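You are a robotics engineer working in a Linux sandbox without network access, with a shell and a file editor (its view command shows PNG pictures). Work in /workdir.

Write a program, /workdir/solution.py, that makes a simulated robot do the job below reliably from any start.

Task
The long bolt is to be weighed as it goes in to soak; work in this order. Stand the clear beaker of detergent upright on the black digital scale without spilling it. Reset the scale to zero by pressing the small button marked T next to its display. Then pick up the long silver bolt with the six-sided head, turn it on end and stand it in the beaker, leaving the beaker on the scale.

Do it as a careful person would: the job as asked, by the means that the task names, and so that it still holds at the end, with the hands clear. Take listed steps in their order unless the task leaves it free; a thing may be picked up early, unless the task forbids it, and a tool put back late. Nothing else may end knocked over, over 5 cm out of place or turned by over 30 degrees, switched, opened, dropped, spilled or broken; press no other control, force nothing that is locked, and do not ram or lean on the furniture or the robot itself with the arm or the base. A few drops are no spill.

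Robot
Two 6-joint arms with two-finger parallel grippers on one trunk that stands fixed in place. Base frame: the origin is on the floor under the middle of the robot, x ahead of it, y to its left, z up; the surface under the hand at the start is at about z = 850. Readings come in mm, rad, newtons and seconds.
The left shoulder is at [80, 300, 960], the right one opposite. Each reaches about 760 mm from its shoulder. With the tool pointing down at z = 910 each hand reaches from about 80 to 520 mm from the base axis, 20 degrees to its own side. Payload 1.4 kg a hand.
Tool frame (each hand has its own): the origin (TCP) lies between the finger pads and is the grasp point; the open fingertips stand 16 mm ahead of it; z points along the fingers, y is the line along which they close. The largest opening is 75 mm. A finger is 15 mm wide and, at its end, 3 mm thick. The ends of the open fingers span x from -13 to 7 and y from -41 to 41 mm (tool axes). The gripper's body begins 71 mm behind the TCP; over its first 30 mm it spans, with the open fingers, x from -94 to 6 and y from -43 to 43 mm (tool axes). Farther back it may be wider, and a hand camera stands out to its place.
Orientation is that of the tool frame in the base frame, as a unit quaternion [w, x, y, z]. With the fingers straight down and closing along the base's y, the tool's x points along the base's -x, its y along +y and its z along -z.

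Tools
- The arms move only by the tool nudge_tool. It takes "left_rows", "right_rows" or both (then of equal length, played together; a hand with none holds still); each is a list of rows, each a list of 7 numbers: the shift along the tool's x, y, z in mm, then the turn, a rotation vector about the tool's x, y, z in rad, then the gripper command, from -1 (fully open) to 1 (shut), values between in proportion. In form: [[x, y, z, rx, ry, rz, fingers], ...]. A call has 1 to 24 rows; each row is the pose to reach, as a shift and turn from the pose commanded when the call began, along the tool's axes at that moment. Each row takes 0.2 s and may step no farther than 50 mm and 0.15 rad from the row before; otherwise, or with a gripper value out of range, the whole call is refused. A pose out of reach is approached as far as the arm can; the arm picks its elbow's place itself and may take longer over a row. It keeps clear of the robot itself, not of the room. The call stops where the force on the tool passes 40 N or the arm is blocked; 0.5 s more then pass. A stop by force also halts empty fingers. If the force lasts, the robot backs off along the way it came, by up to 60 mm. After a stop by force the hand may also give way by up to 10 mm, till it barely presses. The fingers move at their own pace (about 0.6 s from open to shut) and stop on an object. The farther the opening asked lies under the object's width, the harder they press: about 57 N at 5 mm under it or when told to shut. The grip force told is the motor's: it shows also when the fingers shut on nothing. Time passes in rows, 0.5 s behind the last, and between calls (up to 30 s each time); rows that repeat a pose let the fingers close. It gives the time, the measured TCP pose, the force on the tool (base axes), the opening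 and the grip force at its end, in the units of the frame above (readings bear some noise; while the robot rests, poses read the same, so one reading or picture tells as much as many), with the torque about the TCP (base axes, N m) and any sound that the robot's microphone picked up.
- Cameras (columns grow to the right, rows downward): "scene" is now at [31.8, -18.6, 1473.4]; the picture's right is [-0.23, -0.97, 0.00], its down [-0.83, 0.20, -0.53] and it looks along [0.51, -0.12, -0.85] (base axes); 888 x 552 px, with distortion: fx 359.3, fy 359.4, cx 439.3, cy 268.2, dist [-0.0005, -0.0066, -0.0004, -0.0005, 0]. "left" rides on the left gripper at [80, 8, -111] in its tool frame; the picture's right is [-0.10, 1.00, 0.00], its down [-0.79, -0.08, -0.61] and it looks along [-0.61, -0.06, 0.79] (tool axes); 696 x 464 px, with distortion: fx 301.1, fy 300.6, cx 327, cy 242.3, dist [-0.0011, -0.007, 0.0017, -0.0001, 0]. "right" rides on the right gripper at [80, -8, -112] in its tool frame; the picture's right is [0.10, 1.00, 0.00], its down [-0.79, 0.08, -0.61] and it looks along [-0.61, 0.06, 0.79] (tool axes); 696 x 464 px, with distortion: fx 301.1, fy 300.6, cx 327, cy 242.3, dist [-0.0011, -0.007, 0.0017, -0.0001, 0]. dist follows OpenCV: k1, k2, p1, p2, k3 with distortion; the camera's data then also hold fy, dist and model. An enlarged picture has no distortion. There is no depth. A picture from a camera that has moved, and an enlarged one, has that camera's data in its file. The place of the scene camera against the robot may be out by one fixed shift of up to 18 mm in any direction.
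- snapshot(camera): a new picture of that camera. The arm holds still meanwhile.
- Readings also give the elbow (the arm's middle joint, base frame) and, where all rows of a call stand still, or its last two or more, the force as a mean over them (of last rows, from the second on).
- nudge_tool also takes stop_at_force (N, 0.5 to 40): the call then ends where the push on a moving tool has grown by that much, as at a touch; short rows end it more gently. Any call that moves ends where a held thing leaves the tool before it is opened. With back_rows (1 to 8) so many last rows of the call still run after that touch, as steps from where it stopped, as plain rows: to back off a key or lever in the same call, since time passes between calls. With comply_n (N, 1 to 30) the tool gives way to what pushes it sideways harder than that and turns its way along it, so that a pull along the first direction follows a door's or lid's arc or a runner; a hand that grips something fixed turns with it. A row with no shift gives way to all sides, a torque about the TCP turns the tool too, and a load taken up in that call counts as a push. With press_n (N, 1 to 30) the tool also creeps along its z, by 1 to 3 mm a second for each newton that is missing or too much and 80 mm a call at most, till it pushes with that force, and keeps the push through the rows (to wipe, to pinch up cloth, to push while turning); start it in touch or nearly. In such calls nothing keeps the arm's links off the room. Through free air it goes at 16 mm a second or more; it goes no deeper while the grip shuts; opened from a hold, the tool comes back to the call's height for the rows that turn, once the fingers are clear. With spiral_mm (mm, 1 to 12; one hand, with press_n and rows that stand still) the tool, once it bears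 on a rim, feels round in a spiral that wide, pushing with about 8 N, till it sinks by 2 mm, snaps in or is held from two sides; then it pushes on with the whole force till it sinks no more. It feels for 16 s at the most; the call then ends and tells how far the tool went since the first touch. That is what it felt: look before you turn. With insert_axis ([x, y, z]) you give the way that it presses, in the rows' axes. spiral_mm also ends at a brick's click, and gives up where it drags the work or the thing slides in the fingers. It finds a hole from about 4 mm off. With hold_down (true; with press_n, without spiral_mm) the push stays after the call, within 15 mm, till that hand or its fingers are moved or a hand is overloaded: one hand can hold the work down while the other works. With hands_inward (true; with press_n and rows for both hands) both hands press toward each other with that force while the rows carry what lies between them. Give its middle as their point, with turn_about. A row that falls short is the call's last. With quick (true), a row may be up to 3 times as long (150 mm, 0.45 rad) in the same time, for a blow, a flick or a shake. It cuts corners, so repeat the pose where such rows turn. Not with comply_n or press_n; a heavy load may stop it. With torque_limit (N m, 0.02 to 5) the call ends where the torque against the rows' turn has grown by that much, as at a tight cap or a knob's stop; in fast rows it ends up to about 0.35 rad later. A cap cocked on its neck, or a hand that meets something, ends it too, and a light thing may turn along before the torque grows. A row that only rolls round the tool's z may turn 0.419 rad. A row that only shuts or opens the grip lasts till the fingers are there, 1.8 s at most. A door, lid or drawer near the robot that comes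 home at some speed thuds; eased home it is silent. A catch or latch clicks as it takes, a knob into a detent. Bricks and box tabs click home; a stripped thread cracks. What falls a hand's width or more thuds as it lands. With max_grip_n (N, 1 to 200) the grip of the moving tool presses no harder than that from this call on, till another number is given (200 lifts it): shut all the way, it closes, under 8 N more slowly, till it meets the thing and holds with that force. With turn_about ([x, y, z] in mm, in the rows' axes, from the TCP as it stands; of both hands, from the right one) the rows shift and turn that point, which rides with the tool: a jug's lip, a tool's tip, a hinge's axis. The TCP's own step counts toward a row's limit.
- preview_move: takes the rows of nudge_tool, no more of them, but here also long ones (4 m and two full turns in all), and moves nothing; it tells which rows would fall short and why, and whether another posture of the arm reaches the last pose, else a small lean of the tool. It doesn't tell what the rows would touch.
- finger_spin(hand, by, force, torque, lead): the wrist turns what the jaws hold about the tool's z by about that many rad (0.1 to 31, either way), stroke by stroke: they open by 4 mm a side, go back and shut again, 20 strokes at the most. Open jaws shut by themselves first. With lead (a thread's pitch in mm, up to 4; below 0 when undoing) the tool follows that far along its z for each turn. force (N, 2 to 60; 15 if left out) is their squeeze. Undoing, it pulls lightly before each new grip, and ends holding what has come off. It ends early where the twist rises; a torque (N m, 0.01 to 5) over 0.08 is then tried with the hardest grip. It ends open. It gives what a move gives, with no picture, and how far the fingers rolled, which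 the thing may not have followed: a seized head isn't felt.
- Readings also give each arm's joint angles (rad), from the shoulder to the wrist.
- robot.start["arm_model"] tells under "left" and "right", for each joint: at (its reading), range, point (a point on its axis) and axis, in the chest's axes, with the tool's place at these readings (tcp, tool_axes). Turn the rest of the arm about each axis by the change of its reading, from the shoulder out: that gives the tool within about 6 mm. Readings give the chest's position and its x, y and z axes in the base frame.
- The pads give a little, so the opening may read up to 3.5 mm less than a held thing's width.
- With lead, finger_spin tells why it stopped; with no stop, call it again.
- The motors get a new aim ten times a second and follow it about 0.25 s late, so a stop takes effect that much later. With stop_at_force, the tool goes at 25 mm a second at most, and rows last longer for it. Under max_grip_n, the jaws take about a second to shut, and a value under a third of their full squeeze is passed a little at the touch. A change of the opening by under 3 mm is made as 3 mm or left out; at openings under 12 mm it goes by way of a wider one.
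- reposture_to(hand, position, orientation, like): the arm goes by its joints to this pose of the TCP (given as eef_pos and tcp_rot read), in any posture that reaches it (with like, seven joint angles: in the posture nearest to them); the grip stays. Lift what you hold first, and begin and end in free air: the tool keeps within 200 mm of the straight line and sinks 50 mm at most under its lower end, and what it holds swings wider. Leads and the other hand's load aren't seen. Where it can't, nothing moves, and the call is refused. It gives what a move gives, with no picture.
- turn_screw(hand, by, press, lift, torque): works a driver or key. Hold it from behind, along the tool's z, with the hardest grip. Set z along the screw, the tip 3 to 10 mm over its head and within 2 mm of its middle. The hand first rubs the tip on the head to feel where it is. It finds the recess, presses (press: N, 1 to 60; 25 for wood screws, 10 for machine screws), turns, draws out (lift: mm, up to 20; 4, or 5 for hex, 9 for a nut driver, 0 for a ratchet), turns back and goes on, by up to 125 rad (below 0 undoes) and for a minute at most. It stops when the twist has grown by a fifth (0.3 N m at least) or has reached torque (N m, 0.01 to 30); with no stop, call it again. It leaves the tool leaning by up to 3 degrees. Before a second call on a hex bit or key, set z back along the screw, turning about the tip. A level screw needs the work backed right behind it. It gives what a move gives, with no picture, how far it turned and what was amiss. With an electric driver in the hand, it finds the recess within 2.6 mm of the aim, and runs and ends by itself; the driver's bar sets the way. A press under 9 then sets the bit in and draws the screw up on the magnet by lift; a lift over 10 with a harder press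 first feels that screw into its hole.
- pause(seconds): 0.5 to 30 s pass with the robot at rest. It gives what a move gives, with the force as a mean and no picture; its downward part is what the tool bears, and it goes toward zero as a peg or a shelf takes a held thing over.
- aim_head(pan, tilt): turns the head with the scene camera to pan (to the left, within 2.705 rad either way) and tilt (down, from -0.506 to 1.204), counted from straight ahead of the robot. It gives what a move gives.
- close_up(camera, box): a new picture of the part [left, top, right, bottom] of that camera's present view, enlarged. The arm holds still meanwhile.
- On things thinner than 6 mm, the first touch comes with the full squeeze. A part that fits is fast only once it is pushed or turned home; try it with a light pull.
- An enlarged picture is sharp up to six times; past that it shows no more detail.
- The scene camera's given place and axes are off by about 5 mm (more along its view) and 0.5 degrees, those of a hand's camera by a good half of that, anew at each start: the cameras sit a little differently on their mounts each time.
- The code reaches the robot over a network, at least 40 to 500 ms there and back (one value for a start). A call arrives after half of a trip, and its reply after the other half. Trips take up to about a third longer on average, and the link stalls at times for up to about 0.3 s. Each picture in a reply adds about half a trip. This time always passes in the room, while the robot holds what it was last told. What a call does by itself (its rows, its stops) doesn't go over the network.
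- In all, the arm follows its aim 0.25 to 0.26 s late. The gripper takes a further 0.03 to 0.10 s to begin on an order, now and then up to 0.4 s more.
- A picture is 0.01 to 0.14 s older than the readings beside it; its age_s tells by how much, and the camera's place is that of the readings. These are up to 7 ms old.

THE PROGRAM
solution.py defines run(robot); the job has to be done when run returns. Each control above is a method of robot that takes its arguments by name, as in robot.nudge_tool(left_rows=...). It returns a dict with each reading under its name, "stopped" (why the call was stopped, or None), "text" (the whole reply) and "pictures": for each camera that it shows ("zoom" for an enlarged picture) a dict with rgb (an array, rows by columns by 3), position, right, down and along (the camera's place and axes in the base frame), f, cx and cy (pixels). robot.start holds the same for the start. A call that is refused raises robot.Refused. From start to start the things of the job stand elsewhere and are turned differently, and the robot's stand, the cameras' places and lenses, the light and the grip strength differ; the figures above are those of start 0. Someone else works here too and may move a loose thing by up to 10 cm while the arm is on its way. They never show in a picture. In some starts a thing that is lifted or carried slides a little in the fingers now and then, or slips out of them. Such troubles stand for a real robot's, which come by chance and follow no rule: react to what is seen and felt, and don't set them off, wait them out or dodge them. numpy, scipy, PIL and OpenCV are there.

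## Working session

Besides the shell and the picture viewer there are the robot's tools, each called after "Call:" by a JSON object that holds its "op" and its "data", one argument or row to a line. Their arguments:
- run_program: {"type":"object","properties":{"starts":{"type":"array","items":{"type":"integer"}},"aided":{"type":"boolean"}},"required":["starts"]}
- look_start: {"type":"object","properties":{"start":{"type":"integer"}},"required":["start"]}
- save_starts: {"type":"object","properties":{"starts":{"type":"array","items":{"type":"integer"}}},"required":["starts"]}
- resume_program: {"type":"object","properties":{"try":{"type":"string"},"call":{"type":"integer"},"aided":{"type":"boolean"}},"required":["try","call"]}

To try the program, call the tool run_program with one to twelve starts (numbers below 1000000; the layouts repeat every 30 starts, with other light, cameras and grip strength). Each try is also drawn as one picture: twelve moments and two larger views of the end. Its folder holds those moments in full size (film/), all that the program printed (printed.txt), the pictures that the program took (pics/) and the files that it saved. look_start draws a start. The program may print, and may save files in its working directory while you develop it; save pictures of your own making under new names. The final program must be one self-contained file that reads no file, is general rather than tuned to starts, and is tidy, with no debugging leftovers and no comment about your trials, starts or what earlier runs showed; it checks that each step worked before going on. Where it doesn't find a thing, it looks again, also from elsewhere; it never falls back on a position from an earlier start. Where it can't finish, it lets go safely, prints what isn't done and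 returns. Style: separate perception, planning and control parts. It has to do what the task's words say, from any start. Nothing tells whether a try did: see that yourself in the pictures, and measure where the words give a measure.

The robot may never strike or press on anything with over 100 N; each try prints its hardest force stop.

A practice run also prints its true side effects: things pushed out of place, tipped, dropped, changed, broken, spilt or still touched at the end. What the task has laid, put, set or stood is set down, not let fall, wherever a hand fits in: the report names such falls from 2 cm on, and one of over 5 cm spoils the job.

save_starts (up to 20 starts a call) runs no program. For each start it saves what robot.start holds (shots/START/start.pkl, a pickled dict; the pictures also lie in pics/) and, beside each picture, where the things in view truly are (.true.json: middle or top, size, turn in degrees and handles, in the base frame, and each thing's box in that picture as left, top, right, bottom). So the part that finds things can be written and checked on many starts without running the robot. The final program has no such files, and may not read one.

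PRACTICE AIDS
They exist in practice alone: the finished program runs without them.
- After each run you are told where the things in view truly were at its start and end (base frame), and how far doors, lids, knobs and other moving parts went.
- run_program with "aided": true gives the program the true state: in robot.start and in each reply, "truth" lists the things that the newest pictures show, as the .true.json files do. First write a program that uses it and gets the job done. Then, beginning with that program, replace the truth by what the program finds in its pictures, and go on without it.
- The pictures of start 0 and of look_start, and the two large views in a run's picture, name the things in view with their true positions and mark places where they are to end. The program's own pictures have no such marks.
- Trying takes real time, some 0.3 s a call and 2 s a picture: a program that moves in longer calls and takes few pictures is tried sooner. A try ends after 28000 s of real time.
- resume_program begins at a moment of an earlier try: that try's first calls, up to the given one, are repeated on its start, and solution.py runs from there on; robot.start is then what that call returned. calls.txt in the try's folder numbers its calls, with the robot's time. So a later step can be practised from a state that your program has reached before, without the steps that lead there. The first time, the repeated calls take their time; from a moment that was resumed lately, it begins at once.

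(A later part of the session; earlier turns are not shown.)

```bash
cd /workdir; cat mk.sh; ./mk.sh final; wc solution.py; awk 'length>100' solution.py; python -m pyflakes solution.py; ls dev; ls runs | tail -5
```

```text
#!/bin/sh
cd /workdir
cat src/a_head.py src/b_percept.py src/c_kin.py src/d_plan.py src/e_arm.py src/f_job.py > solution.py
[ "$1" = final ] || cat dev/hook.py >> solution.py
python -c "import ast;ast.parse(open('solution.py').read())" && python -m pyflakes solution.py 2>/dev/null
 1617  8560 74001 solution.py
base.py
ends.py
err.py
final_013.py
final_020.py
final_021.py
hook.py
hook_drop.py
hook_slide.py
jd.pkl
kin.py
lat.py
lat2.py
lg.sh
mont.py
seg.sh
sheet2.py
src_012
src_021
src_027
stat.py
t.py
t1.py
t2.py
t3.py
t4.py
t5.py
t6.py
t_bolt.py
t_btn.py
t_carry.py
t_cup.py
t_joint.py
t_joint2.py
t_lean.py
t_lean2.py
t_lean3.py
t_lean4.py
t_lean5.py
t_lean6.py
t_lev.py
t_look.py
t_plan.py
t_plan2.py
t_scene.py
t_tshape.py
t_white.py
t_white2.py
t_white3.py
tab.py
tp.py
vv.py
x1.py
x2.py
x3.py
030_start582
030_start629
031_start757
031_start762
031_start785
python3.13: No module named pyflakes
```

```bash
cd /workdir; cat src/a_head.py src/f_job.py
```

```text
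"""Stand the beaker on the scale, tare the scale, then stand the long bolt in the beaker.

Lengths are in mm and angles in rad, in the robot's base frame unless said otherwise.
Parts: geometry, perception (pictures to places), planning (places to poses), control (arms,
cameras and the steps of the job).
"""
import itertools
from dataclasses import dataclass, replace

import cv2
import numpy as np
from scipy import ndimage
from scipy.optimize import least_squares
from scipy.spatial import cKDTree
from scipy.spatial.transform import Rotation

# The bench and its studded mat.
BENCH = 850.0
WORK_AREA = (230.0, 900.0, -470.0, 480.0)       # x from, x to, y from, y to
STUD_PITCH = np.array([26.7, 27.0])
STUD_RADIUS = 10.1

# The beaker.
BEAKER_HEIGHT = 95.0
BEAKER_RADIUS = 34.0
BEAKER_FLOOR = 3.0
LIQUID_RADIUS = 34.0
LIQUID_SPAN = (1.5, 19.0)                       # above the beaker's foot

# The scale.
SCALE_HEIGHT = 18.0
SCALE_SPAN = np.array([[-128.0, -85.0], [92.0, 85.0]])      # depth and width from the pan's middle
DISPLAY_SIZE = np.array([60.0, 22.0])
BUTTON_ASIDE = 55.0                             # from the display's middle
BUTTON_RISE = 3.0
PAN_BEHIND = 104.0                              # from the display's middle
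PAN_HALF = np.array([70.0, 73.0])               # depth, width

# The bolt.
BOLT_LENGTH = 124.0
BOLT_RADIUS = 4.0
BOLT_HEAD_RADIUS = 7.0
BOLT_HEAD_HEIGHT = 5.5
BOLT_AXIS_HEIGHT = 5.0

# The hand, in the tool frame.
FINGER_CORNERS = np.array([[5.0, 0.0, 16.0], [-4.0, 0.0, 16.0]])
FINGER_APEX = np.array([5.5, 40.1, 16.0])       # of the open finger, as the hand camera sees it
CAMERA_CORNERS = np.array([[101.0, 0.0, -133.0], [90.0, 0.0, -103.0]])
HAND_HULL = np.array([*itertools.product((-94, -44, 6), (-43, 0, 43), (-71, -110)),
                      *itertools.product((-85, -44, 0), (-40, 40), (-170,)),
                      *itertools.product((55, 95), (-30, 30), (-105, -135))], float)
FULL_OPENING = 75.0

UP = np.array([0.0, 0.0, 1.0])


# ---------------------------------------------------------------------------------------------
# Geometry
# ---------------------------------------------------------------------------------------------

def norm(v):
    return float(np.linalg.norm(v))


def unit(v):
    return np.asarray(v, float) / norm(v)


def level(v):
    """The horizontal part of a vector."""
    return np.array([v[0], v[1], 0.0])


def at_height(point, z):
    return np.array([point[0], point[1], z])


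def heading(angle):
    return np.array([np.cos(angle), np.sin(angle), 0.0])


def bearing(v):
    return float(np.arctan2(v[1], v[0]))


def wrap(angle):
    return (angle + np.pi) % (2 * np.pi) - np.pi


def turn(rotation_vector):
    return Rotation.from_rotvec(rotation_vector).as_matrix()


def rotvec(matrix):
    return Rotation.from_matrix(matrix).as_rotvec()


def attitude(yaw, pitch):
    """Tool axes with the fingers closing horizontally, raised by pitch from straight down."""
    return turn([0, 0, yaw]) @ turn([0, np.pi - pitch, 0])


@dataclass
class Pose:
    pos: np.ndarray
    rot: np.ndarray

    def shifted(self, shift):
        return Pose(self.pos + shift, self.rot)

    def to_base(self, points):
        return self.pos + np.asarray(points) @ self.rot.T

    def to_local(self, points):
        return (np.asarray(points) - self.pos) @ self.rot

    def toward(self, other, share):
        swing = turn(share * rotvec(other.rot @ self.rot.T))
        return Pose(self.pos + share * (other.pos - self.pos), swing @ self.rot)



class Job:
    """The steps of the job, and what is known of how things stand."""

    def __init__(self, robot):
        self.head = Head(robot)
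        self.arms = {side: Arm(robot, side) for side in ('left', 'right')}
        self.kins = {side: arm.kin for side, arm in self.arms.items()}
        self.uncalibrated = list(self.arms.values())
        self.scale = self.beaker = self.lean = None
        self.placed = self.tared = self.done = False

    @property
    def upright(self):
        return self.lean[2, 2] > np.cos(np.radians(5))

    def missing(self):
        steps = [(self.placed, 'standing the beaker on the scale'),
                 (self.tared, 'zeroing the scale'),
                 (self.done, 'standing the bolt in the beaker')]
        return [name for finished, name in steps if not finished]

    def clear_hands(self):
        for arm in self.arms.values():
            if arm.pose.pos[2] < BENCH + 70:
                arm.shift(45 * UP)
            arm.opening = FULL_OPENING
            arm.park()

    def calibrate(self):
        self.head.calibrate()
        self.scale = self.head.locate_scale(self.scale)
        while self.uncalibrated:
            arm, scale = self.uncalibrated[0], self.scale
            arm.calibrate_camera()
            learnt = any(arm.calibrate_joints(scale, self.head.mat_heading, arm.outward * aside)
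                         for aside in (0.0, -0.35, 0.35))
            arm.park()
            self.scale = self.head.locate_scale(scale)
            need(learnt and norm(self.scale.button - scale.button) < 5,
                 f'the {arm.side} hand could not take its bearings')
            self.uncalibrated.pop(0)

    def survey(self):
        """With the hands out of the way, see how far the job has got."""
        self.clear_hands()
        if self.uncalibrated:
            self.calibrate()
        beaker = self.head.locate_beaker(self.scale)
        if not self.head.hidden(self.scale.button, beaker.pos):
            before, self.scale = self.scale, self.head.locate_scale(self.scale)
            if norm(self.scale.pan - before.pan) > 10:
                beaker = self.head.locate_beaker(self.scale)
        self.beaker, self.lean = beaker.pos, beaker.rot
        self.placed = self.scale.carries(self.beaker) and self.upright
        self.tared = self.tared and self.placed
        self.done = self.tared and self.bolt_stands()

    def work(self):
        """Do the steps that are missing, in their order, and check each before the next."""
        self.survey()
        if not self.placed:
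            self.move_beaker()
            self.survey()
            need(self.placed, 'the beaker does not stand on the pan')
        if not self.tared:
            self.press_tare()
            self.survey()
            need(self.tared, 'the beaker no longer stands on the pan')
        if not self.done:
            self.move_bolt()
            self.survey()
            need(self.done, 'the bolt does not stand in the beaker')

    # --- The beaker

    def move_beaker(self):
        carry = need(plan_carry(self.kins, self.beaker, self.scale),
                     'no arm reaches both the beaker and the pan')
        arm = self.arms[carry.side]
        beaker = self.close_in_on_beaker(arm, carry.pitch)
        try:
            arm.move(beaker_hold(arm.kin, beaker.pos, carry.pitch, axis=beaker.rot[:, 2]),
                     step=8.0, within=4.0)
            arm.grip(0.0, force=25)
            need(self.holds_beaker(arm), 'the fingers missed the beaker')
            held = Pose(arm.pose.to_local(beaker.pos), arm.pose.rot.T @ beaker.rot)
            self.carry_beaker(arm, held, righting_pitch(arm.kin, beaker, carry.pitch),
                              self.scale.pan_point(carry.depth, carry.width))
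        finally:
            self.release_beaker(arm)

    @staticmethod
    def sight_beaker(arm, guess, freedom):
        return fit_beaker(arm.look(square(guess.pos + 10 * UP, 70)), guess, freedom)

    @staticmethod
    def holds_beaker(arm):
        return arm.squeeze > 5 and abs(arm.width - 2 * BEAKER_RADIUS) < 7

    def close_in_on_beaker(self, arm, pitch):
        """Line the open hand up before the beaker by sight. Tells how the beaker stands."""
        arm.travel(beaker_lookout(arm.kin, self.beaker))
        view = arm.look(square(self.beaker + 10 * UP, 70))
        beaker = need(fit_beaker(view, Pose(self.beaker, self.lean), np.diag([30, 30, 12])),
                      'the beaker is no longer where it was')
        # Its apparent size and the height of its foot tell its distance about equally well.
        beaker.pos = view.on_level(view.project(beaker.pos), (beaker.pos + self.beaker)[2] / 2)[0]
        need(norm(level(beaker.pos - self.beaker)) < 25, 'the beaker has been moved')
        for _ in range(4):
            foot = beaker.pos
            arm.move(beaker_hold(arm.kin, foot, pitch, back=STAND_OFF, axis=self.lean[:, 2]),
                     within=3.0)
            seen = need(self.sight_beaker(arm, beaker, [20 * arm.pose.rot[:, 1], 12 * UP]),
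                        'the beaker is no longer where it was')
            need(norm(level(seen.pos - foot)) < 16, 'the beaker has been moved')
            beaker = seen.shifted((foot[2] - seen.pos[2]) / 2 * UP)
            if abs(arm.pose.to_local(beaker.to_base(GRIP_HEIGHT * UP))[1]) < 2.0:
                break
        return beaker

    def carry_beaker(self, arm, held, pitch, spot):
        """Take the beaker, whose pose in the tool frame is held, to a spot and set it down.
        Stage by stage, the hand camera checks where it sits in the fingers. If it cannot be
        carried on, it is set down at the last place on its way where it can stand."""
        def pose_for(foot):
            rot = attitude(arm.kin.azimuth(foot), pitch)
            dip = BEAKER_RADIUS * norm(level(rot @ held.rot[:, 2]))
            return Pose(foot + dip * UP - rot @ held.pos, rot)

        def set_down(place, above):
            arm.move(pose_for(place + above * UP), step=12.0, within=4.0)
            arm.feel(pose_for(place), early=14.0, ease=True)

        refuge = arm.pose.to_base(held.pos)
        highest_grip = max(BEAKER_HEIGHT - 8, norm(held.pos) + 12)
        try:
            for place in carry_stages(self.scale, refuge, spot):
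                arm.move(pose_for(place + CARRY_HEIGHT * UP), step=12.0, within=6.0)
                need(self.holds_beaker(arm), 'the beaker has left the fingers')
                if self.scale.carries(place):
                    refuge = place
                elif not self.scale.covers(place, SCALE_BERTH):
                    refuge = at_height(place, BENCH)
                held = self.sight_held_beaker(arm, held)
                need(norm(held.pos) < highest_grip, 'the beaker has slid down in the fingers')
                arm.settle(pose_for(place + CARRY_HEIGHT * UP), 6.0)
            set_down(spot, CARRY_HEIGHT)
        except Trouble:
            if self.holds_beaker(arm) and not arm.dropped:
                set_down(refuge, max(arm.pose.to_base(held.pos)[2] - refuge[2], 10.0))
            raise

    def sight_held_beaker(self, arm, held):
        """The beaker's present pose in the tool frame. If it was gripped upright, its detergent
        leaves the picture only where it has slid far down."""
        guess = Pose(arm.pose.to_base(held.pos), arm.pose.rot @ held.rot)
        unseen = guess.shifted(-30 * UP) if self.upright else guess
        seen = self.sight_beaker(arm, guess, [24 * UP]) or unseen
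        if norm(seen.pos - guess.pos) < 5:
            return held
        return replace(held, pos=arm.pose.to_local(seen.pos) * [1, 0, 1])

    def release_beaker(self, arm):
        """Open and back off. Fingers that have shut over the beaker may reach into its mouth,
        where opening would lift it, so they rise first."""
        if arm.opening == 0 and not self.holds_beaker(arm):
            arm.grip(0.0, force=25)
            if not self.holds_beaker(arm):
                arm.opening = min(arm.width + 6, FULL_OPENING)
                arm.shift(45 * UP)
        arm.grip(FULL_OPENING)
        arm.shift(-(STAND_OFF + 10) * unit(level(arm.pose.rot[:, 2])) + 12 * UP)

    # --- The tare button

    def press_tare(self):
        side, pitch = need(plan_press(self.kins, self.scale, self.beaker),
                           'no arm reaches the tare button')
        arm, scale = self.arms[side], self.scale

        def look_from(height):
            arm.move(button_touch(arm.kin, scale.button, pitch).shifted(height * UP), within=2.5)
            view = arm.look(square(scale.display + 25 * scale.right, 70))
            seen = need(find_scale(view, scale.display, free_height=True),
                        'the hand camera lost sight of the scale')
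            return replace(seen, zero=reads_zero(view, seen))

        arm.grip(0.0, force=20)
        arm.travel(button_touch(arm.kin, scale.button, pitch).shifted(50 * UP))
        scale = look_from(50)
        for push in (14.0, 18.0, 22.0):
            scale = look_from(20)
            touch = button_touch(arm.kin, scale.button, pitch)
            arm.settle(touch.shifted(20 * UP), 2.5)
            arm.feel(touch, push=push)
            scale = look_from(50)
            if scale.zero:
                self.tared = True
                return
        raise Trouble('the scale does not read zero after the press')

    # --- The bolt

    def move_bolt(self):
        bolt, pinch = self.ready_bolt()
        arm = self.arms[pinch.side]
        bolt = self.take_bolt(pinch, bolt)
        try:
            self.insert_bolt(arm, pinch.held(bolt))
        except Trouble:
            if arm.width > BOLT_RADIUS / 2:
                self.lay_bolt(pinch, bolt)
            raise

    def ready_bolt(self):
        """The bolt and a pinch under its head. If it lies awkwardly, it is laid round first."""
        for _ in range(3):
            bolt = self.head.locate_bolt(self.scale)
            setting = (self.kins, bolt, self.scale, self.beaker)
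            pinch = plan_neck_pinch(*setting, dearest=5.0)
            if pinch is not None:
                return bolt, pinch
            relay = plan_relay(*setting, self.head.bare_mat(bolt))
            if relay is None:
                pinch = plan_neck_pinch(*setting, dearest=np.inf)
                return bolt, need(pinch, 'no hand can take the bolt')
            pinch, place = relay
            self.take_bolt(pinch, bolt)
            self.lay_bolt(pinch, place)
            self.clear_hands()
        raise Trouble('the bolt does not stay as it is laid')

    def take_bolt(self, pinch, bolt):
        """Pinch the bolt and lift it. Tells where it lay."""
        arm = self.arms[pinch.side]
        arm.travel(pinch.lookout(bolt))
        for _ in range(2):
            seen = need(track_bolt(arm.look(), bolt), 'the bolt is no longer where it was')
            need(norm(seen.middle - bolt.middle) < 20, 'the bolt has been moved')
            bolt, pose = seen, pinch.pose(seen)
            arm.opening = PINCH_OPENING
            arm.move(pose.shifted(22 * UP), within=3.0)
        need(bool(arm.feel(pose) < 8), 'the fingers landed on something')
        arm.grip(0.0)
        if not BOLT_RADIUS / 2 < arm.width < 2 * BOLT_HEAD_RADIUS + 1:
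            arm.grip(PINCH_OPENING)
            raise Trouble('the fingers missed the bolt')
        arm.move(pose.shifted(45 * UP), step=10.0)
        return bolt

    def lay_bolt(self, pinch, place):
        arm, pose = self.arms[pinch.side], pinch.pose(place)
        held = pinch.held(place)
        arm.travel(pose.shifted(30 * UP), floor=BENCH + 30, step=25.0, load=(held.head, held.tip))
        arm.feel(pose, ease=True)
        arm.grip(PINCH_OPENING)
        arm.shift(45 * UP)

    def insert_bolt(self, arm, held):
        kin, load = arm.kin, (held.head, held.tip)
        insertion = need(plan_insertion(kin, held, self.beaker)[1], 'the beaker is out of reach')
        yaw = kin.azimuth(self.beaker)
        show = Pose(kin.outpost(yaw, 400, insertion.hover.pos[2]),
                    turn([0, 0, -0.35 * arm.outward]) @ insertion.hover.rot)
        arm.travel(show, floor=BENCH + 45, step=25.0, load=load)
        view = self.head.look(square(arm.pose.to_base(held.middle), 100))
        held = need(find_held_bolt(view, arm.pose, PINCH_POINT), 'the bolt is not seen in the hand')
        need(norm(held.tip - PINCH_POINT) > BEAKER_HEIGHT - 8,
             'the bolt is held too near its middle')
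        insertion = need(plan_insertion(kin, held, self.beaker)[1], 'the bolt is held askew')
        arm.move(insertion.hover.shifted(8 * UP))
        arm.settle(insertion.hover, 5.0)
        way = unit(insertion.seated.pos - insertion.hover.pos)
        arm.move(insertion.seated.shifted(-22 * way), step=10.0)
        arm.feel(insertion.seated, way, early=14.0, ease=True)
        self.release_bolt(arm, held)

    @staticmethod
    def release_bolt(arm, held):
        """Let go of the bolt that stands in the beaker. The fingers open wide only once they are
        clear of the rim, and leave backward, since rising they could lift the bolt by its head."""
        fingers, tip = arm.pose.to_base([FINGER_CORNERS[0], held.tip])
        rise = tip[2] - BEAKER_FLOOR + BEAKER_HEIGHT + 11 - fingers[2]
        arm.grip(PINCH_OPENING)
        arm.settle(arm.pose.shifted(max(rise, 0) * UP), 3.5)
        arm.grip(FULL_OPENING)
        arm.shift(-80 * unit(level(arm.pose.rot[:, 2])) + 15 * UP)

    def bolt_stands(self):
        """Whether the scale feels the bolt and the camera sees it in the beaker."""
        return not self.scale.zero and bolt_in_beaker(
            self.head.look(square(self.beaker + 50 * UP, 100)), self.beaker)


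def run(robot):
    job = Job(robot)
    for _ in range(ATTEMPTS):
        try:
            job.work()
            return
        except (Trouble, robot.Refused) as trouble:
            print(f'Looking again: {trouble}.')
    try:
        job.clear_hands()
    except Trouble as trouble:
        print(f'The hands are not clear: {trouble}.')
    print('Not done: ' + ', '.join(job.missing()) + '.')
```

```bash
cd /workdir; cp solution.py dev/final_032.py; cat src/b_percept.py
```

```text
# ---------------------------------------------------------------------------------------------
# Perception
# ---------------------------------------------------------------------------------------------

@dataclass
class View:
    """A picture with its camera's pose (axes: right, down, along) and lens."""
    rgb: np.ndarray
    pose: Pose
    focal: np.ndarray
    centre: np.ndarray
    dist: np.ndarray

    @staticmethod
    def of(picture):
        axes = np.array([picture['right'], picture['down'], picture['along']], float).T
        return View(np.asarray(picture['rgb'], np.float32),
                    Pose(np.array(picture['position'], float), turn(rotvec(axes))),
                    np.array([picture['f'], picture.get('fy', picture['f'])]),
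                    np.array([picture['cx'], picture['cy']]),
                    np.array(picture.get('dist', np.zeros(5)), float))

    @property
    def size(self):
        return np.array(self.rgb.shape[1::-1])

    def project(self, points):
        """Pixels of points; those behind the camera land far outside the picture."""
        local = self.pose.to_local(points)
        depth = local[..., 2:]
        xy = np.where(depth > 1.0, local[..., :2] / np.maximum(depth, 1.0), 9.0)
        r2 = np.minimum((xy ** 2).sum(-1, keepdims=True), 3.0)
        k1, k2, p1, p2 = self.dist[:4]
        skew = np.array([p2, p1])
        xy = xy * (1 + k1 * r2 + k2 * r2 ** 2 + 2 * (xy @ skew)[..., None]) + r2 * skew
        return xy * self.focal + self.centre

    def rays(self, pixels):
        plain = (np.reshape(pixels, (-1, 1, 2)) - self.centre) / self.focal
        xy = cv2.undistortPoints(plain, np.eye(3), self.dist).reshape(-1, 2)
        return np.c_[xy, np.ones(len(xy))] @ self.pose.rot.T

    def on_level(self, pixels, z):
        rays = self.rays(pixels)
        return self.pose.pos + rays * ((z - self.pose.pos[2]) / rays[:, 2:])

    def shows(self, pixels):
        return np.all((pixels >= 1) & (pixels <= self.size - 2), axis=-1)

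    def rescaled(self, point, factor):
        """The point on the same line of sight, factor times as far away."""
        return self.pose.pos + factor * (point - self.pose.pos)


class Patch:
    """A view resampled on a flat rectangle: rows run along one axis, columns along the other."""

    def __init__(self, view, middle, half, step, axes=np.eye(3)[:2]):
        self.middle, self.step, self.axes = np.asarray(middle, float), step, np.asarray(axes)
        self.half = np.round(np.broadcast_to(half, 2) / step).astype(int)
        cells = np.moveaxis(np.indices(2 * self.half + 1), 0, -1)
        pixels = view.project(self.point(cells)).astype(np.float32)
        self.seen = view.shows(pixels)
        rgb = view.rgb
        shrink = norm(np.diff(view.project(self.point([self.half, self.half + 1])), axis=0))
        if 2.5 < shrink < 20:
            rgb = cv2.GaussianBlur(rgb, (0, 0), shrink / 4)
        self.rgb = cv2.remap(rgb, pixels, None, cv2.INTER_LINEAR, borderMode=cv2.BORDER_REPLICATE)
        self.grey = self.rgb.mean(2)
        self.white = self.rgb.min(2)        # high on bare metal, low on wood and other colours

    @staticmethod
    def of_work_area(view, z, step):
        x0, x1, y0, y1 = WORK_AREA
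        return Patch(view, [(x0 + x1) / 2, (y0 + y1) / 2, z], [(x1 - x0) / 2, (y1 - y0) / 2], step)

    def point(self, cells):
        return self.middle + ((np.asarray(cells) - self.half) * self.step) @ self.axes


def disc(radius):
    rows, columns = np.ogrid[-int(radius):int(radius) + 1, -int(radius):int(radius) + 1]
    return (rows ** 2 + columns ** 2 <= radius ** 2).astype(np.uint8)


def sample(image, pixels):
    """The values of an image at pixels (column, row)."""
    return ndimage.map_coordinates(image.T, np.moveaxis(pixels, -1, 0), order=1, mode='nearest')


def blobs(mask, smallest):
    """The cells (row, column) of each connected part of a mask with enough of them."""
    labels, _ = ndimage.label(mask, np.ones((3, 3)))
    found = []
    for number, box in enumerate(ndimage.find_objects(labels), 1):
        cells = np.argwhere(labels[box] == number)
        if len(cells) >= smallest:
            found.append(cells + [box[0].start, box[1].start])
    return found


def summits(score, spacing, least):
    """Cells of the local maxima of a score that exceed least, highest first."""
    cells = np.argwhere((score == ndimage.maximum_filter(score, spacing)) & (score > least))
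    return sorted(map(tuple, cells), key=lambda cell: -score[cell])


# --- Calibration: the mat's studs tell how a camera really lies, the fingers how it is mounted.

def find_studs(view, middle, half):
    """Pixels of the middles of the studs round a place on the mat."""
    patch = Patch(view, at_height(middle, BENCH), half, 0.8)
    shade = cv2.GaussianBlur(np.log(patch.grey + 10), (0, 0), 0.8)
    edge = cv2.Sobel(shade, cv2.CV_32F, 0, 1) + 1j * cv2.Sobel(shade, cv2.CV_32F, 1, 0)
    strength = np.abs(edge) + 1e-6
    cap = np.percentile(strength[patch.seen], 85) if patch.seen.any() else 0.0
    edge = (edge / strength) ** 2 * np.minimum(strength, cap) * patch.seen
    rows, columns = np.mgrid[-18:19, -18:19]
    offset = rows + 1j * columns
    ring = np.exp(-(np.abs(offset) - STUD_RADIUS / patch.step) ** 2 / 4.5 + 2j * np.angle(offset))
    score = sum(cv2.filter2D(part(edge).astype(np.float32), -1, part(ring))
                for part in (np.real, np.imag))
    peaks = (score == cv2.dilate(score, disc(10))) & (score > 0.4 * score.max())
    cells = np.argwhere(peaks & ndimage.binary_erosion(patch.seen, iterations=10)).astype(float)
    for axis, step in enumerate(np.eye(2)):
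        before, here, after = (score[tuple((cells + k * step).round().astype(int).T)]
                               for k in (-1, 0, 1))
        cells[:, axis] += np.clip((before - after) / (2 * (before + after) - 4 * here - 1e-6),
                                  -0.49, 0.49)
    return view.project(patch.point(cells))


def grid_phase(places, mat_heading):
    """Mean phasor of places against the stud grid, per grid axis; its size is 1 on a true grid."""
    along = places @ turn([0, 0, mat_heading])[:, :2]
    return np.exp(2j * np.pi * along / STUD_PITCH).mean(-2)


def find_mat_heading(view, middle):
    """The turn of the stud grid; one within the camera's own error counts as none."""
    studs = find_studs(view, middle, 110)
    if len(studs) < 20:
        return None
    places = view.on_level(studs, BENCH)
    angle = max(np.radians(np.arange(-45, 45, 0.1)),
                key=lambda angle: np.abs(grid_phase(places, angle)).sum())
    return angle if abs(angle) > np.radians(2.5) else 0.0


def level_camera(view, middle, half, mat_heading, tilt, rise):
    """The turn and the rise of the camera (up to about tilt and rise) that square the stud grid."""
    studs = find_studs(view, middle, half)
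    if len(studs) < 25:
        return None
    rays = view.rays(studs)

    def places(change):
        turned = rays @ turn(change[:3]).T
        return turned * ((BENCH - view.pose.pos[2] - change[3]) / turned[:, 2:])

    tilts = np.linspace(-tilt, tilt, 9)
    change = np.array(max(itertools.product(tilts, tilts, tilts, np.linspace(-rise, rise, 7)),
                          key=lambda c: np.abs(grid_phase(places(c), mat_heading)).sum()))
    change = np.r_[change, np.angle(grid_phase(places(change), mat_heading)) / (2 * np.pi)]

    def misfit(c):
        steps = places(c) @ turn([0, 0, mat_heading])[:, :2] / STUD_PITCH - c[4:]
        return (steps - np.round(steps)) * STUD_PITCH

    for softness in (2.5, 0.7):
        change = least_squares(lambda c: misfit(c).ravel(), change, loss='cauchy', f_scale=softness,
                               x_scale=[0.01, 0.01, 0.01, 2, 0.05, 0.05]).x
    agree = np.linalg.norm(misfit(change), axis=1) < 1.5
    if agree.sum() < max(25, 0.45 * len(studs)) or abs(change[3]) > 1.5 * rise:
        return None
    return turn(change[:3]), float(change[3])


def find_mount_error(view, tool):
    """How far the hand camera sits from its given place (tool axes), from the open fingertips
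    seen dark against a bright background."""
    grey = cv2.GaussianBlur(view.rgb.mean(2), (0, 0), 1.0)
    dark = grey < 0.55 * np.median(grey[:len(grey) // 3])
    grain = view.focal[0] / 150.0
    lines, sides = [], []
    for apex in (FINGER_APEX, FINGER_APEX * [1, -1, 1]):
        expected = view.project(tool.to_base(apex))
        window = np.abs(np.moveaxis(np.indices(dark.shape), 0, -1) - expected[::-1]).max(-1)
        fingers = blobs(dark & (window < 14 * grain), 15 * grain ** 2)
        if len(fingers) != 1:
            return None
        top = fingers[0][:, 0].min()
        column = fingers[0][fingers[0][:, 0] <= top + 0.6 * grain, 1].mean()
        ray = unit(view.rays([column, top])[0] @ tool.rot)
        across = np.eye(3) - np.outer(ray, ray)
        lines.append(across)
        sides.append(across @ (apex - tool.to_local(view.pose.pos)))
    error = np.linalg.lstsq(np.vstack(lines), np.concatenate(sides), rcond=None)[0]
    return error if norm(error) < 12 else None


# --- The beaker is found by its blue detergent. Its place is the middle of its foot.

def blueness(rgb):
    logs = np.log(rgb + 12)
    return logs[..., 2] - (logs[..., 0] + logs[..., 1]) / 2


def search_beakers(view):
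    """Roughly where the lines of sight through round blue things meet the bench, best first."""
    patch = Patch.of_work_area(view, BENCH + np.mean(LIQUID_SPAN), 2.0)
    blue = cv2.morphologyEx(cv2.GaussianBlur(blueness(patch.rgb), (0, 0), 0.8), cv2.MORPH_CLOSE,
                            disc(5))
    blue = np.clip(blue - np.median(blue[patch.seen]), 0, 0.35) * patch.seen
    core, around = (cv2.filter2D(blue, -1, disc(r) / disc(r).sum()) for r in (14, 32))
    return [at_height(patch.point(cell), BENCH) for cell in summits(core - around, 40, 0.04)[:4]]


def liquid_outline(view, beaker):
    """Points round the blue body as a view shows it, from the foot. Seen flat, its surface
    mirrors the room, so that only its near wall is blue. In a leaning beaker it shows a little
    toward the deep side."""
    sight = beaker.to_local(view.pose.pos)
    flat = unit(view.pose.pos - beaker.pos)[2] < 0.45
    near = np.arccos(LIQUID_RADIUS / max(norm(level(sight)), 1.1 * LIQUID_RADIUS))
    upper = np.linspace(near, -near if flat else 2 * np.pi - near, 20)
    angles = bearing(sight) + np.r_[np.linspace(-near, near, 28), [near] * 8, upper, [-near] * 8]
    ring = LIQUID_RADIUS * np.array([heading(angle) for angle in angles]) @ beaker.rot.T
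    (floor, surface), axis = LIQUID_SPAN, beaker.rot[:, 2]
    depths = np.maximum(surface - floor - ring[:, 2] / axis[2], 2.0)
    wall = np.linspace(0, 1, 10)[1:-1]
    heights = floor + depths * np.r_[[0] * 28, wall, [1] * 20, wall[::-1]]
    return ring + np.outer(heights, axis) + 8 * level(axis)


def fit_beaker(view, guess, freedom):
    """The beaker's pose from the outline of the detergent. It leans as the guess does; its foot
    is sought up to as far from the guess as each of the vectors in freedom leads, either way."""
    grain = view.focal[0] / norm(guess.pos - view.pose.pos)      # pixels to the mm
    outline = liquid_outline(view, guess)
    pixels = view.project(guess.pos + outline)
    tangents = np.roll(pixels, -1, 0) - np.roll(pixels, 1, 0)
    inward = tangents[:, ::-1] * [1, -1] / np.linalg.norm(tangents, axis=1, keepdims=True)
    inward *= np.sign(((pixels.mean(0) - pixels) * inward).sum())
    spans = np.linalg.norm(freedom, axis=1)
    axes, foot, best = np.array(freedom) / spans[:, None], guess.pos, 0.0
    for step in (2.0, 0.7):
        blue = blueness(cv2.GaussianBlur(view.rgb, (0, 0), 0.5 * step * grain))
        steps = np.meshgrid(*(np.arange(-span, span + step / 2, step) for span in spans))
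        feet = foot + np.stack(steps, -1).reshape(-1, len(axes)) @ axes
        pixels = view.project(feet[:, None] + outline)
        probe = (step + 0.5) * grain * inward
        contrast = sample(blue, pixels + probe) - sample(blue, pixels - probe)
        shown = view.shows(pixels)
        scores = (np.tanh(contrast / 0.12) * shown).sum(1) / np.maximum(shown.sum(1), 32)
        foot, spans = feet[scores.argmax()], np.full(len(axes), 2.8)
        best = max(best, scores.max())
    return Pose(foot, guess.rot) if best > 0.35 else None


def rim_contrast(view, beaker):
    """How clearly (0 to 1) a thin ring shows about where the beaker's rim would be."""
    shade = np.log(cv2.GaussianBlur(view.rgb.mean(2), (0, 0), 1.0) + 10)
    ring = np.array([heading(angle) for angle in np.radians(range(0, 360, 6))])
    shifts = np.array(list(itertools.product(range(-4, 5), range(-4, 5), [0])))[:, None]
    inner, rim, outer = (
        sample(shade, view.project(beaker.to_base(radius * ring + BEAKER_HEIGHT * UP) + shifts))
        for radius in BEAKER_RADIUS + np.array([-2.0, 0.5, 3.0]))
    return np.tanh(np.abs(rim - (inner + outer) / 2) / 0.25).mean(1).max()


def fit_lean(view, upright):
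    """A beaker that has slipped from the fingers may have come to lean on something. Its pose,
    given the one that it would have if it stood upright; None if it neither stands nor leans."""
    options = [(rim_contrast(view, upright) + 0.15, upright)]
    if options[0][0] < 0.6:
        for tilt, angle in itertools.product(np.radians([10, 16, 22, 26]),
                                             np.radians(range(0, 360, 15))):
            foot = at_height(upright.pos, BENCH + BEAKER_RADIUS * np.sin(tilt))
            leaning = fit_beaker(view, Pose(foot, turn(tilt * heading(angle))), 20 * np.eye(3)[:2])
            if leaning is not None:
                options.append((rim_contrast(view, leaning), leaning))
    contrast, beaker = max(options, key=lambda option: option[0])
    return beaker if contrast > 0.5 else None


# --- The scale is found by its bright display and the T beside it.

@dataclass
class Scale:
    display: np.ndarray
    button: np.ndarray      # middle of its top
    right: np.ndarray       # along the display, toward the button
    zero: bool = None       # whether it reads zero, if that is known

    @property
    def back(self):
        return np.cross(self.right, -UP)

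    @property
    def pan(self):
        return self.display + PAN_BEHIND * self.back

    def on_pan(self, point):
        """Depth and width coordinates of a point from the middle of the pan."""
        return (point - self.pan) @ np.array([self.back, self.right]).T

    def pan_point(self, depth, width):
        return self.pan + depth * self.back + width * self.right

    def carries(self, foot):
        """Whether a beaker with its foot there stands on the pan."""
        return bool(np.all(np.abs(self.on_pan(foot)) < PAN_HALF - BEAKER_RADIUS + 8))

    def covers(self, points, margin=0.0):
        """Whether points lie over the scale, or within margin of it."""
        places, (low, high) = self.on_pan(points), SCALE_SPAN
        return np.all((places > low - margin) & (places < high + margin), axis=-1)

    def supported(self, view, point):
        """A point that was taken to rest on the bench, raised along its line of sight onto the
        scale if that is where the line ends."""
        raised = view.on_level(view.project(point), point[2] + SCALE_HEIGHT)[0]
        return raised if self.covers(raised) else point


def display_outlines(patch):
    """Middle and long axis of each bright rectangle that is shaped like the display."""
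    grey = cv2.GaussianBlur(patch.grey, (0, 0), 0.6)
    ground = np.median(grey[patch.seen])
    brightest = cv2.dilate(grey, np.ones((int(16 / patch.step),) * 2))
    bright = (grey > (ground + brightest) / 2) & (brightest > 1.5 * ground) & patch.seen
    for cells in blobs(bright, 0.4 * DISPLAY_SIZE.prod() / patch.step ** 2):
        middle, sides, angle = cv2.minAreaRect(cells.astype(np.float32))
        sides = (np.array(sides) + 0.5) * patch.step
        angle = np.radians(angle) + (np.pi / 2 if sides[1] > sides[0] else 0)
        filled = len(cells) * patch.step ** 2 / sides.prod()
        if np.all(np.abs(np.sort(sides)[::-1] / DISPLAY_SIZE - 1) < 0.25) and filled > 0.55:
            yield patch.point(middle), heading(angle)[:2] @ patch.axes


def find_t_mark(view, expected, right, blurred=False):
    """The middle of the white T on the dark button near an expected place. In a blurred view,
    any bright spot of its size will do."""
    patch = Patch(view, expected, 14, 0.2, [np.cross(UP, right), right])
    grey = cv2.GaussianBlur(patch.grey, (0, 0), 1.0)
    ground, top = np.median(grey), grey.max()
    if top < 1.4 * ground:
        return None
    for cells in sorted(blobs(grey > (ground + top) / 2, 150), key=len, reverse=True):
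        low, high = cells.min(0), cells.max(0)
        span, middle = (high - low) * patch.step, (low + high) / 2
        if np.all((span > 4) & (span < 12)) and patch.seen[tuple(cells.T)].all():
            stem = cells[cells[:, 0] < middle[0], 1]
            if blurred or np.abs(stem - middle[1]).max() * patch.step < 0.3 * span[1]:
                return patch.point(middle)
    return None


def find_scale(view, near, free_height=False, blurred=False):
    """The scale whose display lies near a point. With free_height its distance comes from its
    apparent size, else its display is taken to lie as high as that point."""
    patch = Patch(view, near, 90, 0.3)
    if patch.seen.mean() < 0.05:
        return None
    for display, axis in display_outlines(patch):
        for right in (axis, -axis):
            expected = display + BUTTON_ASIDE * right + BUTTON_RISE * UP
            button = find_t_mark(view, expected, right, blurred)
            if button is None:
                continue
            apart = level(button - display)
            factor = BUTTON_ASIDE / norm(apart) if free_height else 1.0
            return Scale(view.rescaled(display, factor), view.rescaled(button, factor), right)
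    return None


def reads_zero(view, scale):
    """Whether the display shows just a 0 before its unit; None if it cannot be read."""
    patch = Patch(view, scale.display, DISPLAY_SIZE[::-1] / 2 - 1.2, 0.15,
                  [-scale.back, scale.right])
    paper, ink = np.percentile(patch.grey, [70, 1])
    written = patch.grey < (paper + ink) / 2
    glyphs = sorted(blobs(written, 8 / patch.step ** 2), key=lambda cells: cells[:, 1].mean())
    if len(glyphs) < 2 or ink > 0.7 * paper or not patch.seen.all():
        return None
    digit = np.zeros(written.shape, bool)
    digit[tuple(glyphs[0].T)] = True
    holes = blobs(ndimage.binary_fill_holes(digit) & ~digit, 20)
    return bool(len(glyphs) == 2 and len(holes) == 1
                and np.ptp(holes[0][:, 0]) > 0.5 * np.ptp(glyphs[0][:, 0]))


# --- The bolt is found as a bright bar of its own width and length.

@dataclass
class Bolt:
    head: np.ndarray        # the two ends of its axis
    tip: np.ndarray

    @property
    def middle(self):
        return (self.head + self.tip) / 2

    @property
    def axis(self):
        return unit(self.tip - self.head)


def search_bolts(patch):
    """Middles and directions of the most bolt-like bars in a patch, best first."""
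    shade = np.log(patch.white + 10)
    shade = cv2.morphologyEx(shade, cv2.MORPH_TOPHAT, disc(9 / patch.step))
    shade = np.minimum(cv2.morphologyEx(shade, cv2.MORPH_OPEN, disc(1.6 / patch.step)), 0.6)
    shade = (shade * patch.seen).astype(np.float32)
    size = int(0.7 * BOLT_LENGTH / patch.step)
    cells = np.moveaxis(np.mgrid[-size:size + 1, -size:size + 1], 0, -1) * patch.step
    best, best_angle = np.zeros(shade.shape), np.zeros(shade.shape)
    for angle in np.arange(0, np.pi, np.pi / 60):
        along = np.abs(cells @ heading(angle)[:2])
        across = np.abs(cells @ heading(angle + np.pi / 2)[:2])
        bar = (along < BOLT_LENGTH / 2) & (across < BOLT_RADIUS - 1)
        sides = (along < BOLT_LENGTH / 2) & (across > 7) & (across < 14)
        beyond = (along > BOLT_LENGTH / 2 + 3) & (along < BOLT_LENGTH / 2 + 20) & (across < 4)
        kernel = bar / bar.sum() - sides / sides.sum() - 0.5 * beyond / beyond.sum()
        score = cv2.filter2D(shade, -1, kernel, borderType=cv2.BORDER_CONSTANT)
        best_angle[score > best] = angle
        best = np.maximum(best, score)
    peaks = summits(best, int(50 / patch.step), 0.15)[:6]
    return [(patch.point(cell), heading(best_angle[cell])[:2] @ patch.axes) for cell in peaks]


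def fit_bolt(view, middle, axis, scale):
    """The ends of a bolt that lies about there, on the bench or the scale or across its edge.
    None if that bar is not as long as the bolt or does not stand out all along."""
    step = 0.3
    for _ in range(2):
        patch = Patch(view, middle, [BOLT_LENGTH / 2 + 30, 20], step, [axis, np.cross(UP, axis)])
        radius = BOLT_RADIUS / abs(unit(np.cross(axis, middle - view.pose.pos)) @ patch.axes[1])
        shade = np.log(cv2.GaussianBlur(patch.white, (0, 0), 1.0) + 10)
        shade = np.minimum(shade - np.median(shade, axis=1, keepdims=True), 0.5)
        rows = np.arange(-40, 41, 5) / step + patch.half[0]
        ridge = cv2.blur(shade, (int(2 * radius / step), int(5 / step)))
        columns = ridge[rows.astype(int)].argmax(1)
        line = least_squares(lambda c: np.polyval(c, rows - patch.half[0]) - columns,
                             [0.0, np.median(columns)], loss='cauchy', f_scale=3.0).x
        middle = patch.point([patch.half[0], line[1]])
        axis = unit(np.array([1.0, line[0]]) @ patch.axes)
    across = np.abs(np.arange(shade.shape[1]) - line[1]) * step / radius
    core = shade[:, across < 0.7].mean(1)
    flank = shade[:, (across > 1.15) & (across < 1.6)].mean(1)
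    glow = np.median(core[rows.astype(int)])
    if glow < 0.32:
        return None
    total = np.cumsum(np.minimum(core, 0.7 * glow) - 0.35 * glow)
    first = int(total[:patch.half[0]].argmin())
    last = int(total[patch.half[0]:].argmax()) + patch.half[0]
    standing_out = np.percentile((core - flank)[first:last + 1], 30)
    if standing_out < 0.36 or not patch.seen[[first, last]].all():
        return None
    ends = [scale.supported(view, patch.point([row, line[1]])) for row in (first, last)]
    head = int(8 / step)
    if flank[last - head:last].mean() > flank[first:first + head].mean():
        ends.reverse()
    for end, radius in zip(ends, (BOLT_HEAD_RADIUS, BOLT_RADIUS)):
        end += unit(middle - end) * (0.5 + radius * jut(view, end, axis))
    return Bolt(*ends) if abs(norm(ends[1] - ends[0]) - BOLT_LENGTH) < 9 else None


def jut(view, end, axis):
    """How far an end face, seen aslant, seems to reach along the axis, per mm of its radius."""
    sight = end - view.pose.pos
    return abs(sight @ axis) / norm(np.cross(sight, axis))


def sample_bar(view, image, first, last, count, offsets):
    """Values of an image at points along each segment, for each offset to its side as seen."""
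    side = np.cross(last - first, first - view.pose.pos)
    side = (side / np.linalg.norm(side, axis=-1, keepdims=True))[..., None, :]
    points = np.linspace(first, last, count, axis=-2)
    return [sample(image, view.project(points + offset * side)) for offset in offsets]


def track_bolt(view, bolt):
    """A lying bolt near where it is expected, by the two edges of its shank. Against the glare of
    the mat it may be darker than the ground."""
    logs = np.log(cv2.GaussianBlur(view.rgb, (0, 0), 0.8) + 10)
    images = logs.mean(2), 4 * (logs[..., 0] - logs[..., 2])
    offsets = np.outer([1, -1], [BOLT_RADIUS - 1.3, BOLT_RADIUS + 1.3]).ravel()

    def edges(first, last, count):
        """Above 0 where both edges show, below 0 on the bare mat, 0 outside the picture."""
        bars = np.array([sample_bar(view, image, first, last, count, offsets) for image in images])
        steps = np.linalg.norm(bars[:, 0::2] - bars[:, 1::2], axis=0)
        shown = view.shows(view.project(np.linspace(first, last, count, axis=-2)))
        return (np.tanh(steps / 0.3).mean(0) - 0.65) * shown

    side = np.cross(UP, bolt.axis)
    aside, askew = (grid.reshape(-1, 1) for grid in np.mgrid[-20:20.1:0.5, -5:5.1:0.5])
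    heads, tips = bolt.head + (aside - askew) * side, bolt.tip + (aside + askew) * side
    best = edges(heads, tips, 42).mean(-1).argmax()
    line, reach = Bolt(heads[best], tips[best]), 24
    along = edges(line.head - reach * line.axis, line.tip + reach * line.axis,
                  int(BOLT_LENGTH) + 2 * reach + 1)
    behind_head = (line.head - view.pose.pos) @ line.axis > 0
    hidden = int(BOLT_HEAD_HEIGHT + behind_head * BOLT_RADIUS * jut(view, line.head, line.axis))
    fits = np.convolve(along[hidden:], np.ones(int(BOLT_LENGTH) - hidden), 'valid') / BOLT_LENGTH
    shift = (fits.argmax() - reach) * line.axis
    return Bolt(line.head + shift, line.tip + shift) if fits.max() > 0.07 else None


def bar_contrast(view, first, last, count):
    """How much brighter than both its sides a bolt-wide bar is, at points along each segment."""
    pixel = norm(np.reshape(first, (-1, 3)).mean(0) - view.pose.pos) / view.focal[0]
    grey = cv2.morphologyEx(view.rgb.mean(2), cv2.MORPH_OPEN, disc(2.2 / pixel))    # no lettering
    shade = np.log(cv2.GaussianBlur(grey, (0, 0), 0.8 / pixel) + 10)
    values = sample_bar(view, shade, first, last, count, (-2, 2, -7.5, 7.5))
    return np.clip(np.minimum(*values[:2]) - np.maximum(*values[2:]), -0.1, 0.6)


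def find_held_bolt(view, tool, pinch):
    """The bolt that hangs from a point between the fingers, all in the tool frame."""
    angles, offsets = np.meshgrid(np.radians(np.arange(-45, 60)), np.arange(-12.0, 13))
    axes = np.c_[np.cos(angles.ravel()), np.zeros(angles.size), np.sin(angles.ravel())]
    roots = pinch + np.outer(offsets, [0, 0, 1])
    score = bar_contrast(view, tool.to_base(roots + 25 * axes), tool.to_base(roots + 88 * axes),
                         16).mean(-1)
    if score.max() < 0.15:
        return None
    best = score > 0.93 * score.max()
    root, axis = roots[best].mean(0), unit(axes[best].mean(0))
    along = bar_contrast(view, *tool.to_base([root + 40 * axis, root + 140 * axis]), 101)
    tip = root + (40 - BOLT_RADIUS + np.cumsum(along - 0.35 * score.max()).argmax()) * axis
    return Bolt(tip - BOLT_LENGTH * axis, tip)


def bolt_in_beaker(view, foot):
    """Whether a bright bar rises from the beaker's floor through its mouth."""
    grid = np.array([[x, y, 0.0] for x, y in itertools.product(np.arange(-30, 31, 4), repeat=2)
                     if np.hypot(x, y) < BEAKER_RADIUS - 2])
    tips = foot + np.repeat(grid, len(grid), 0) + BEAKER_FLOOR * UP
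    axes = foot + np.tile(grid, (len(grid), 1)) + BEAKER_HEIGHT * UP - tips
    axes /= np.linalg.norm(axes, axis=1, keepdims=True)
    return bool(bar_contrast(view, tips + 25 * axes, tips + 105 * axes, 12).mean(-1).max() > 0.18)
```

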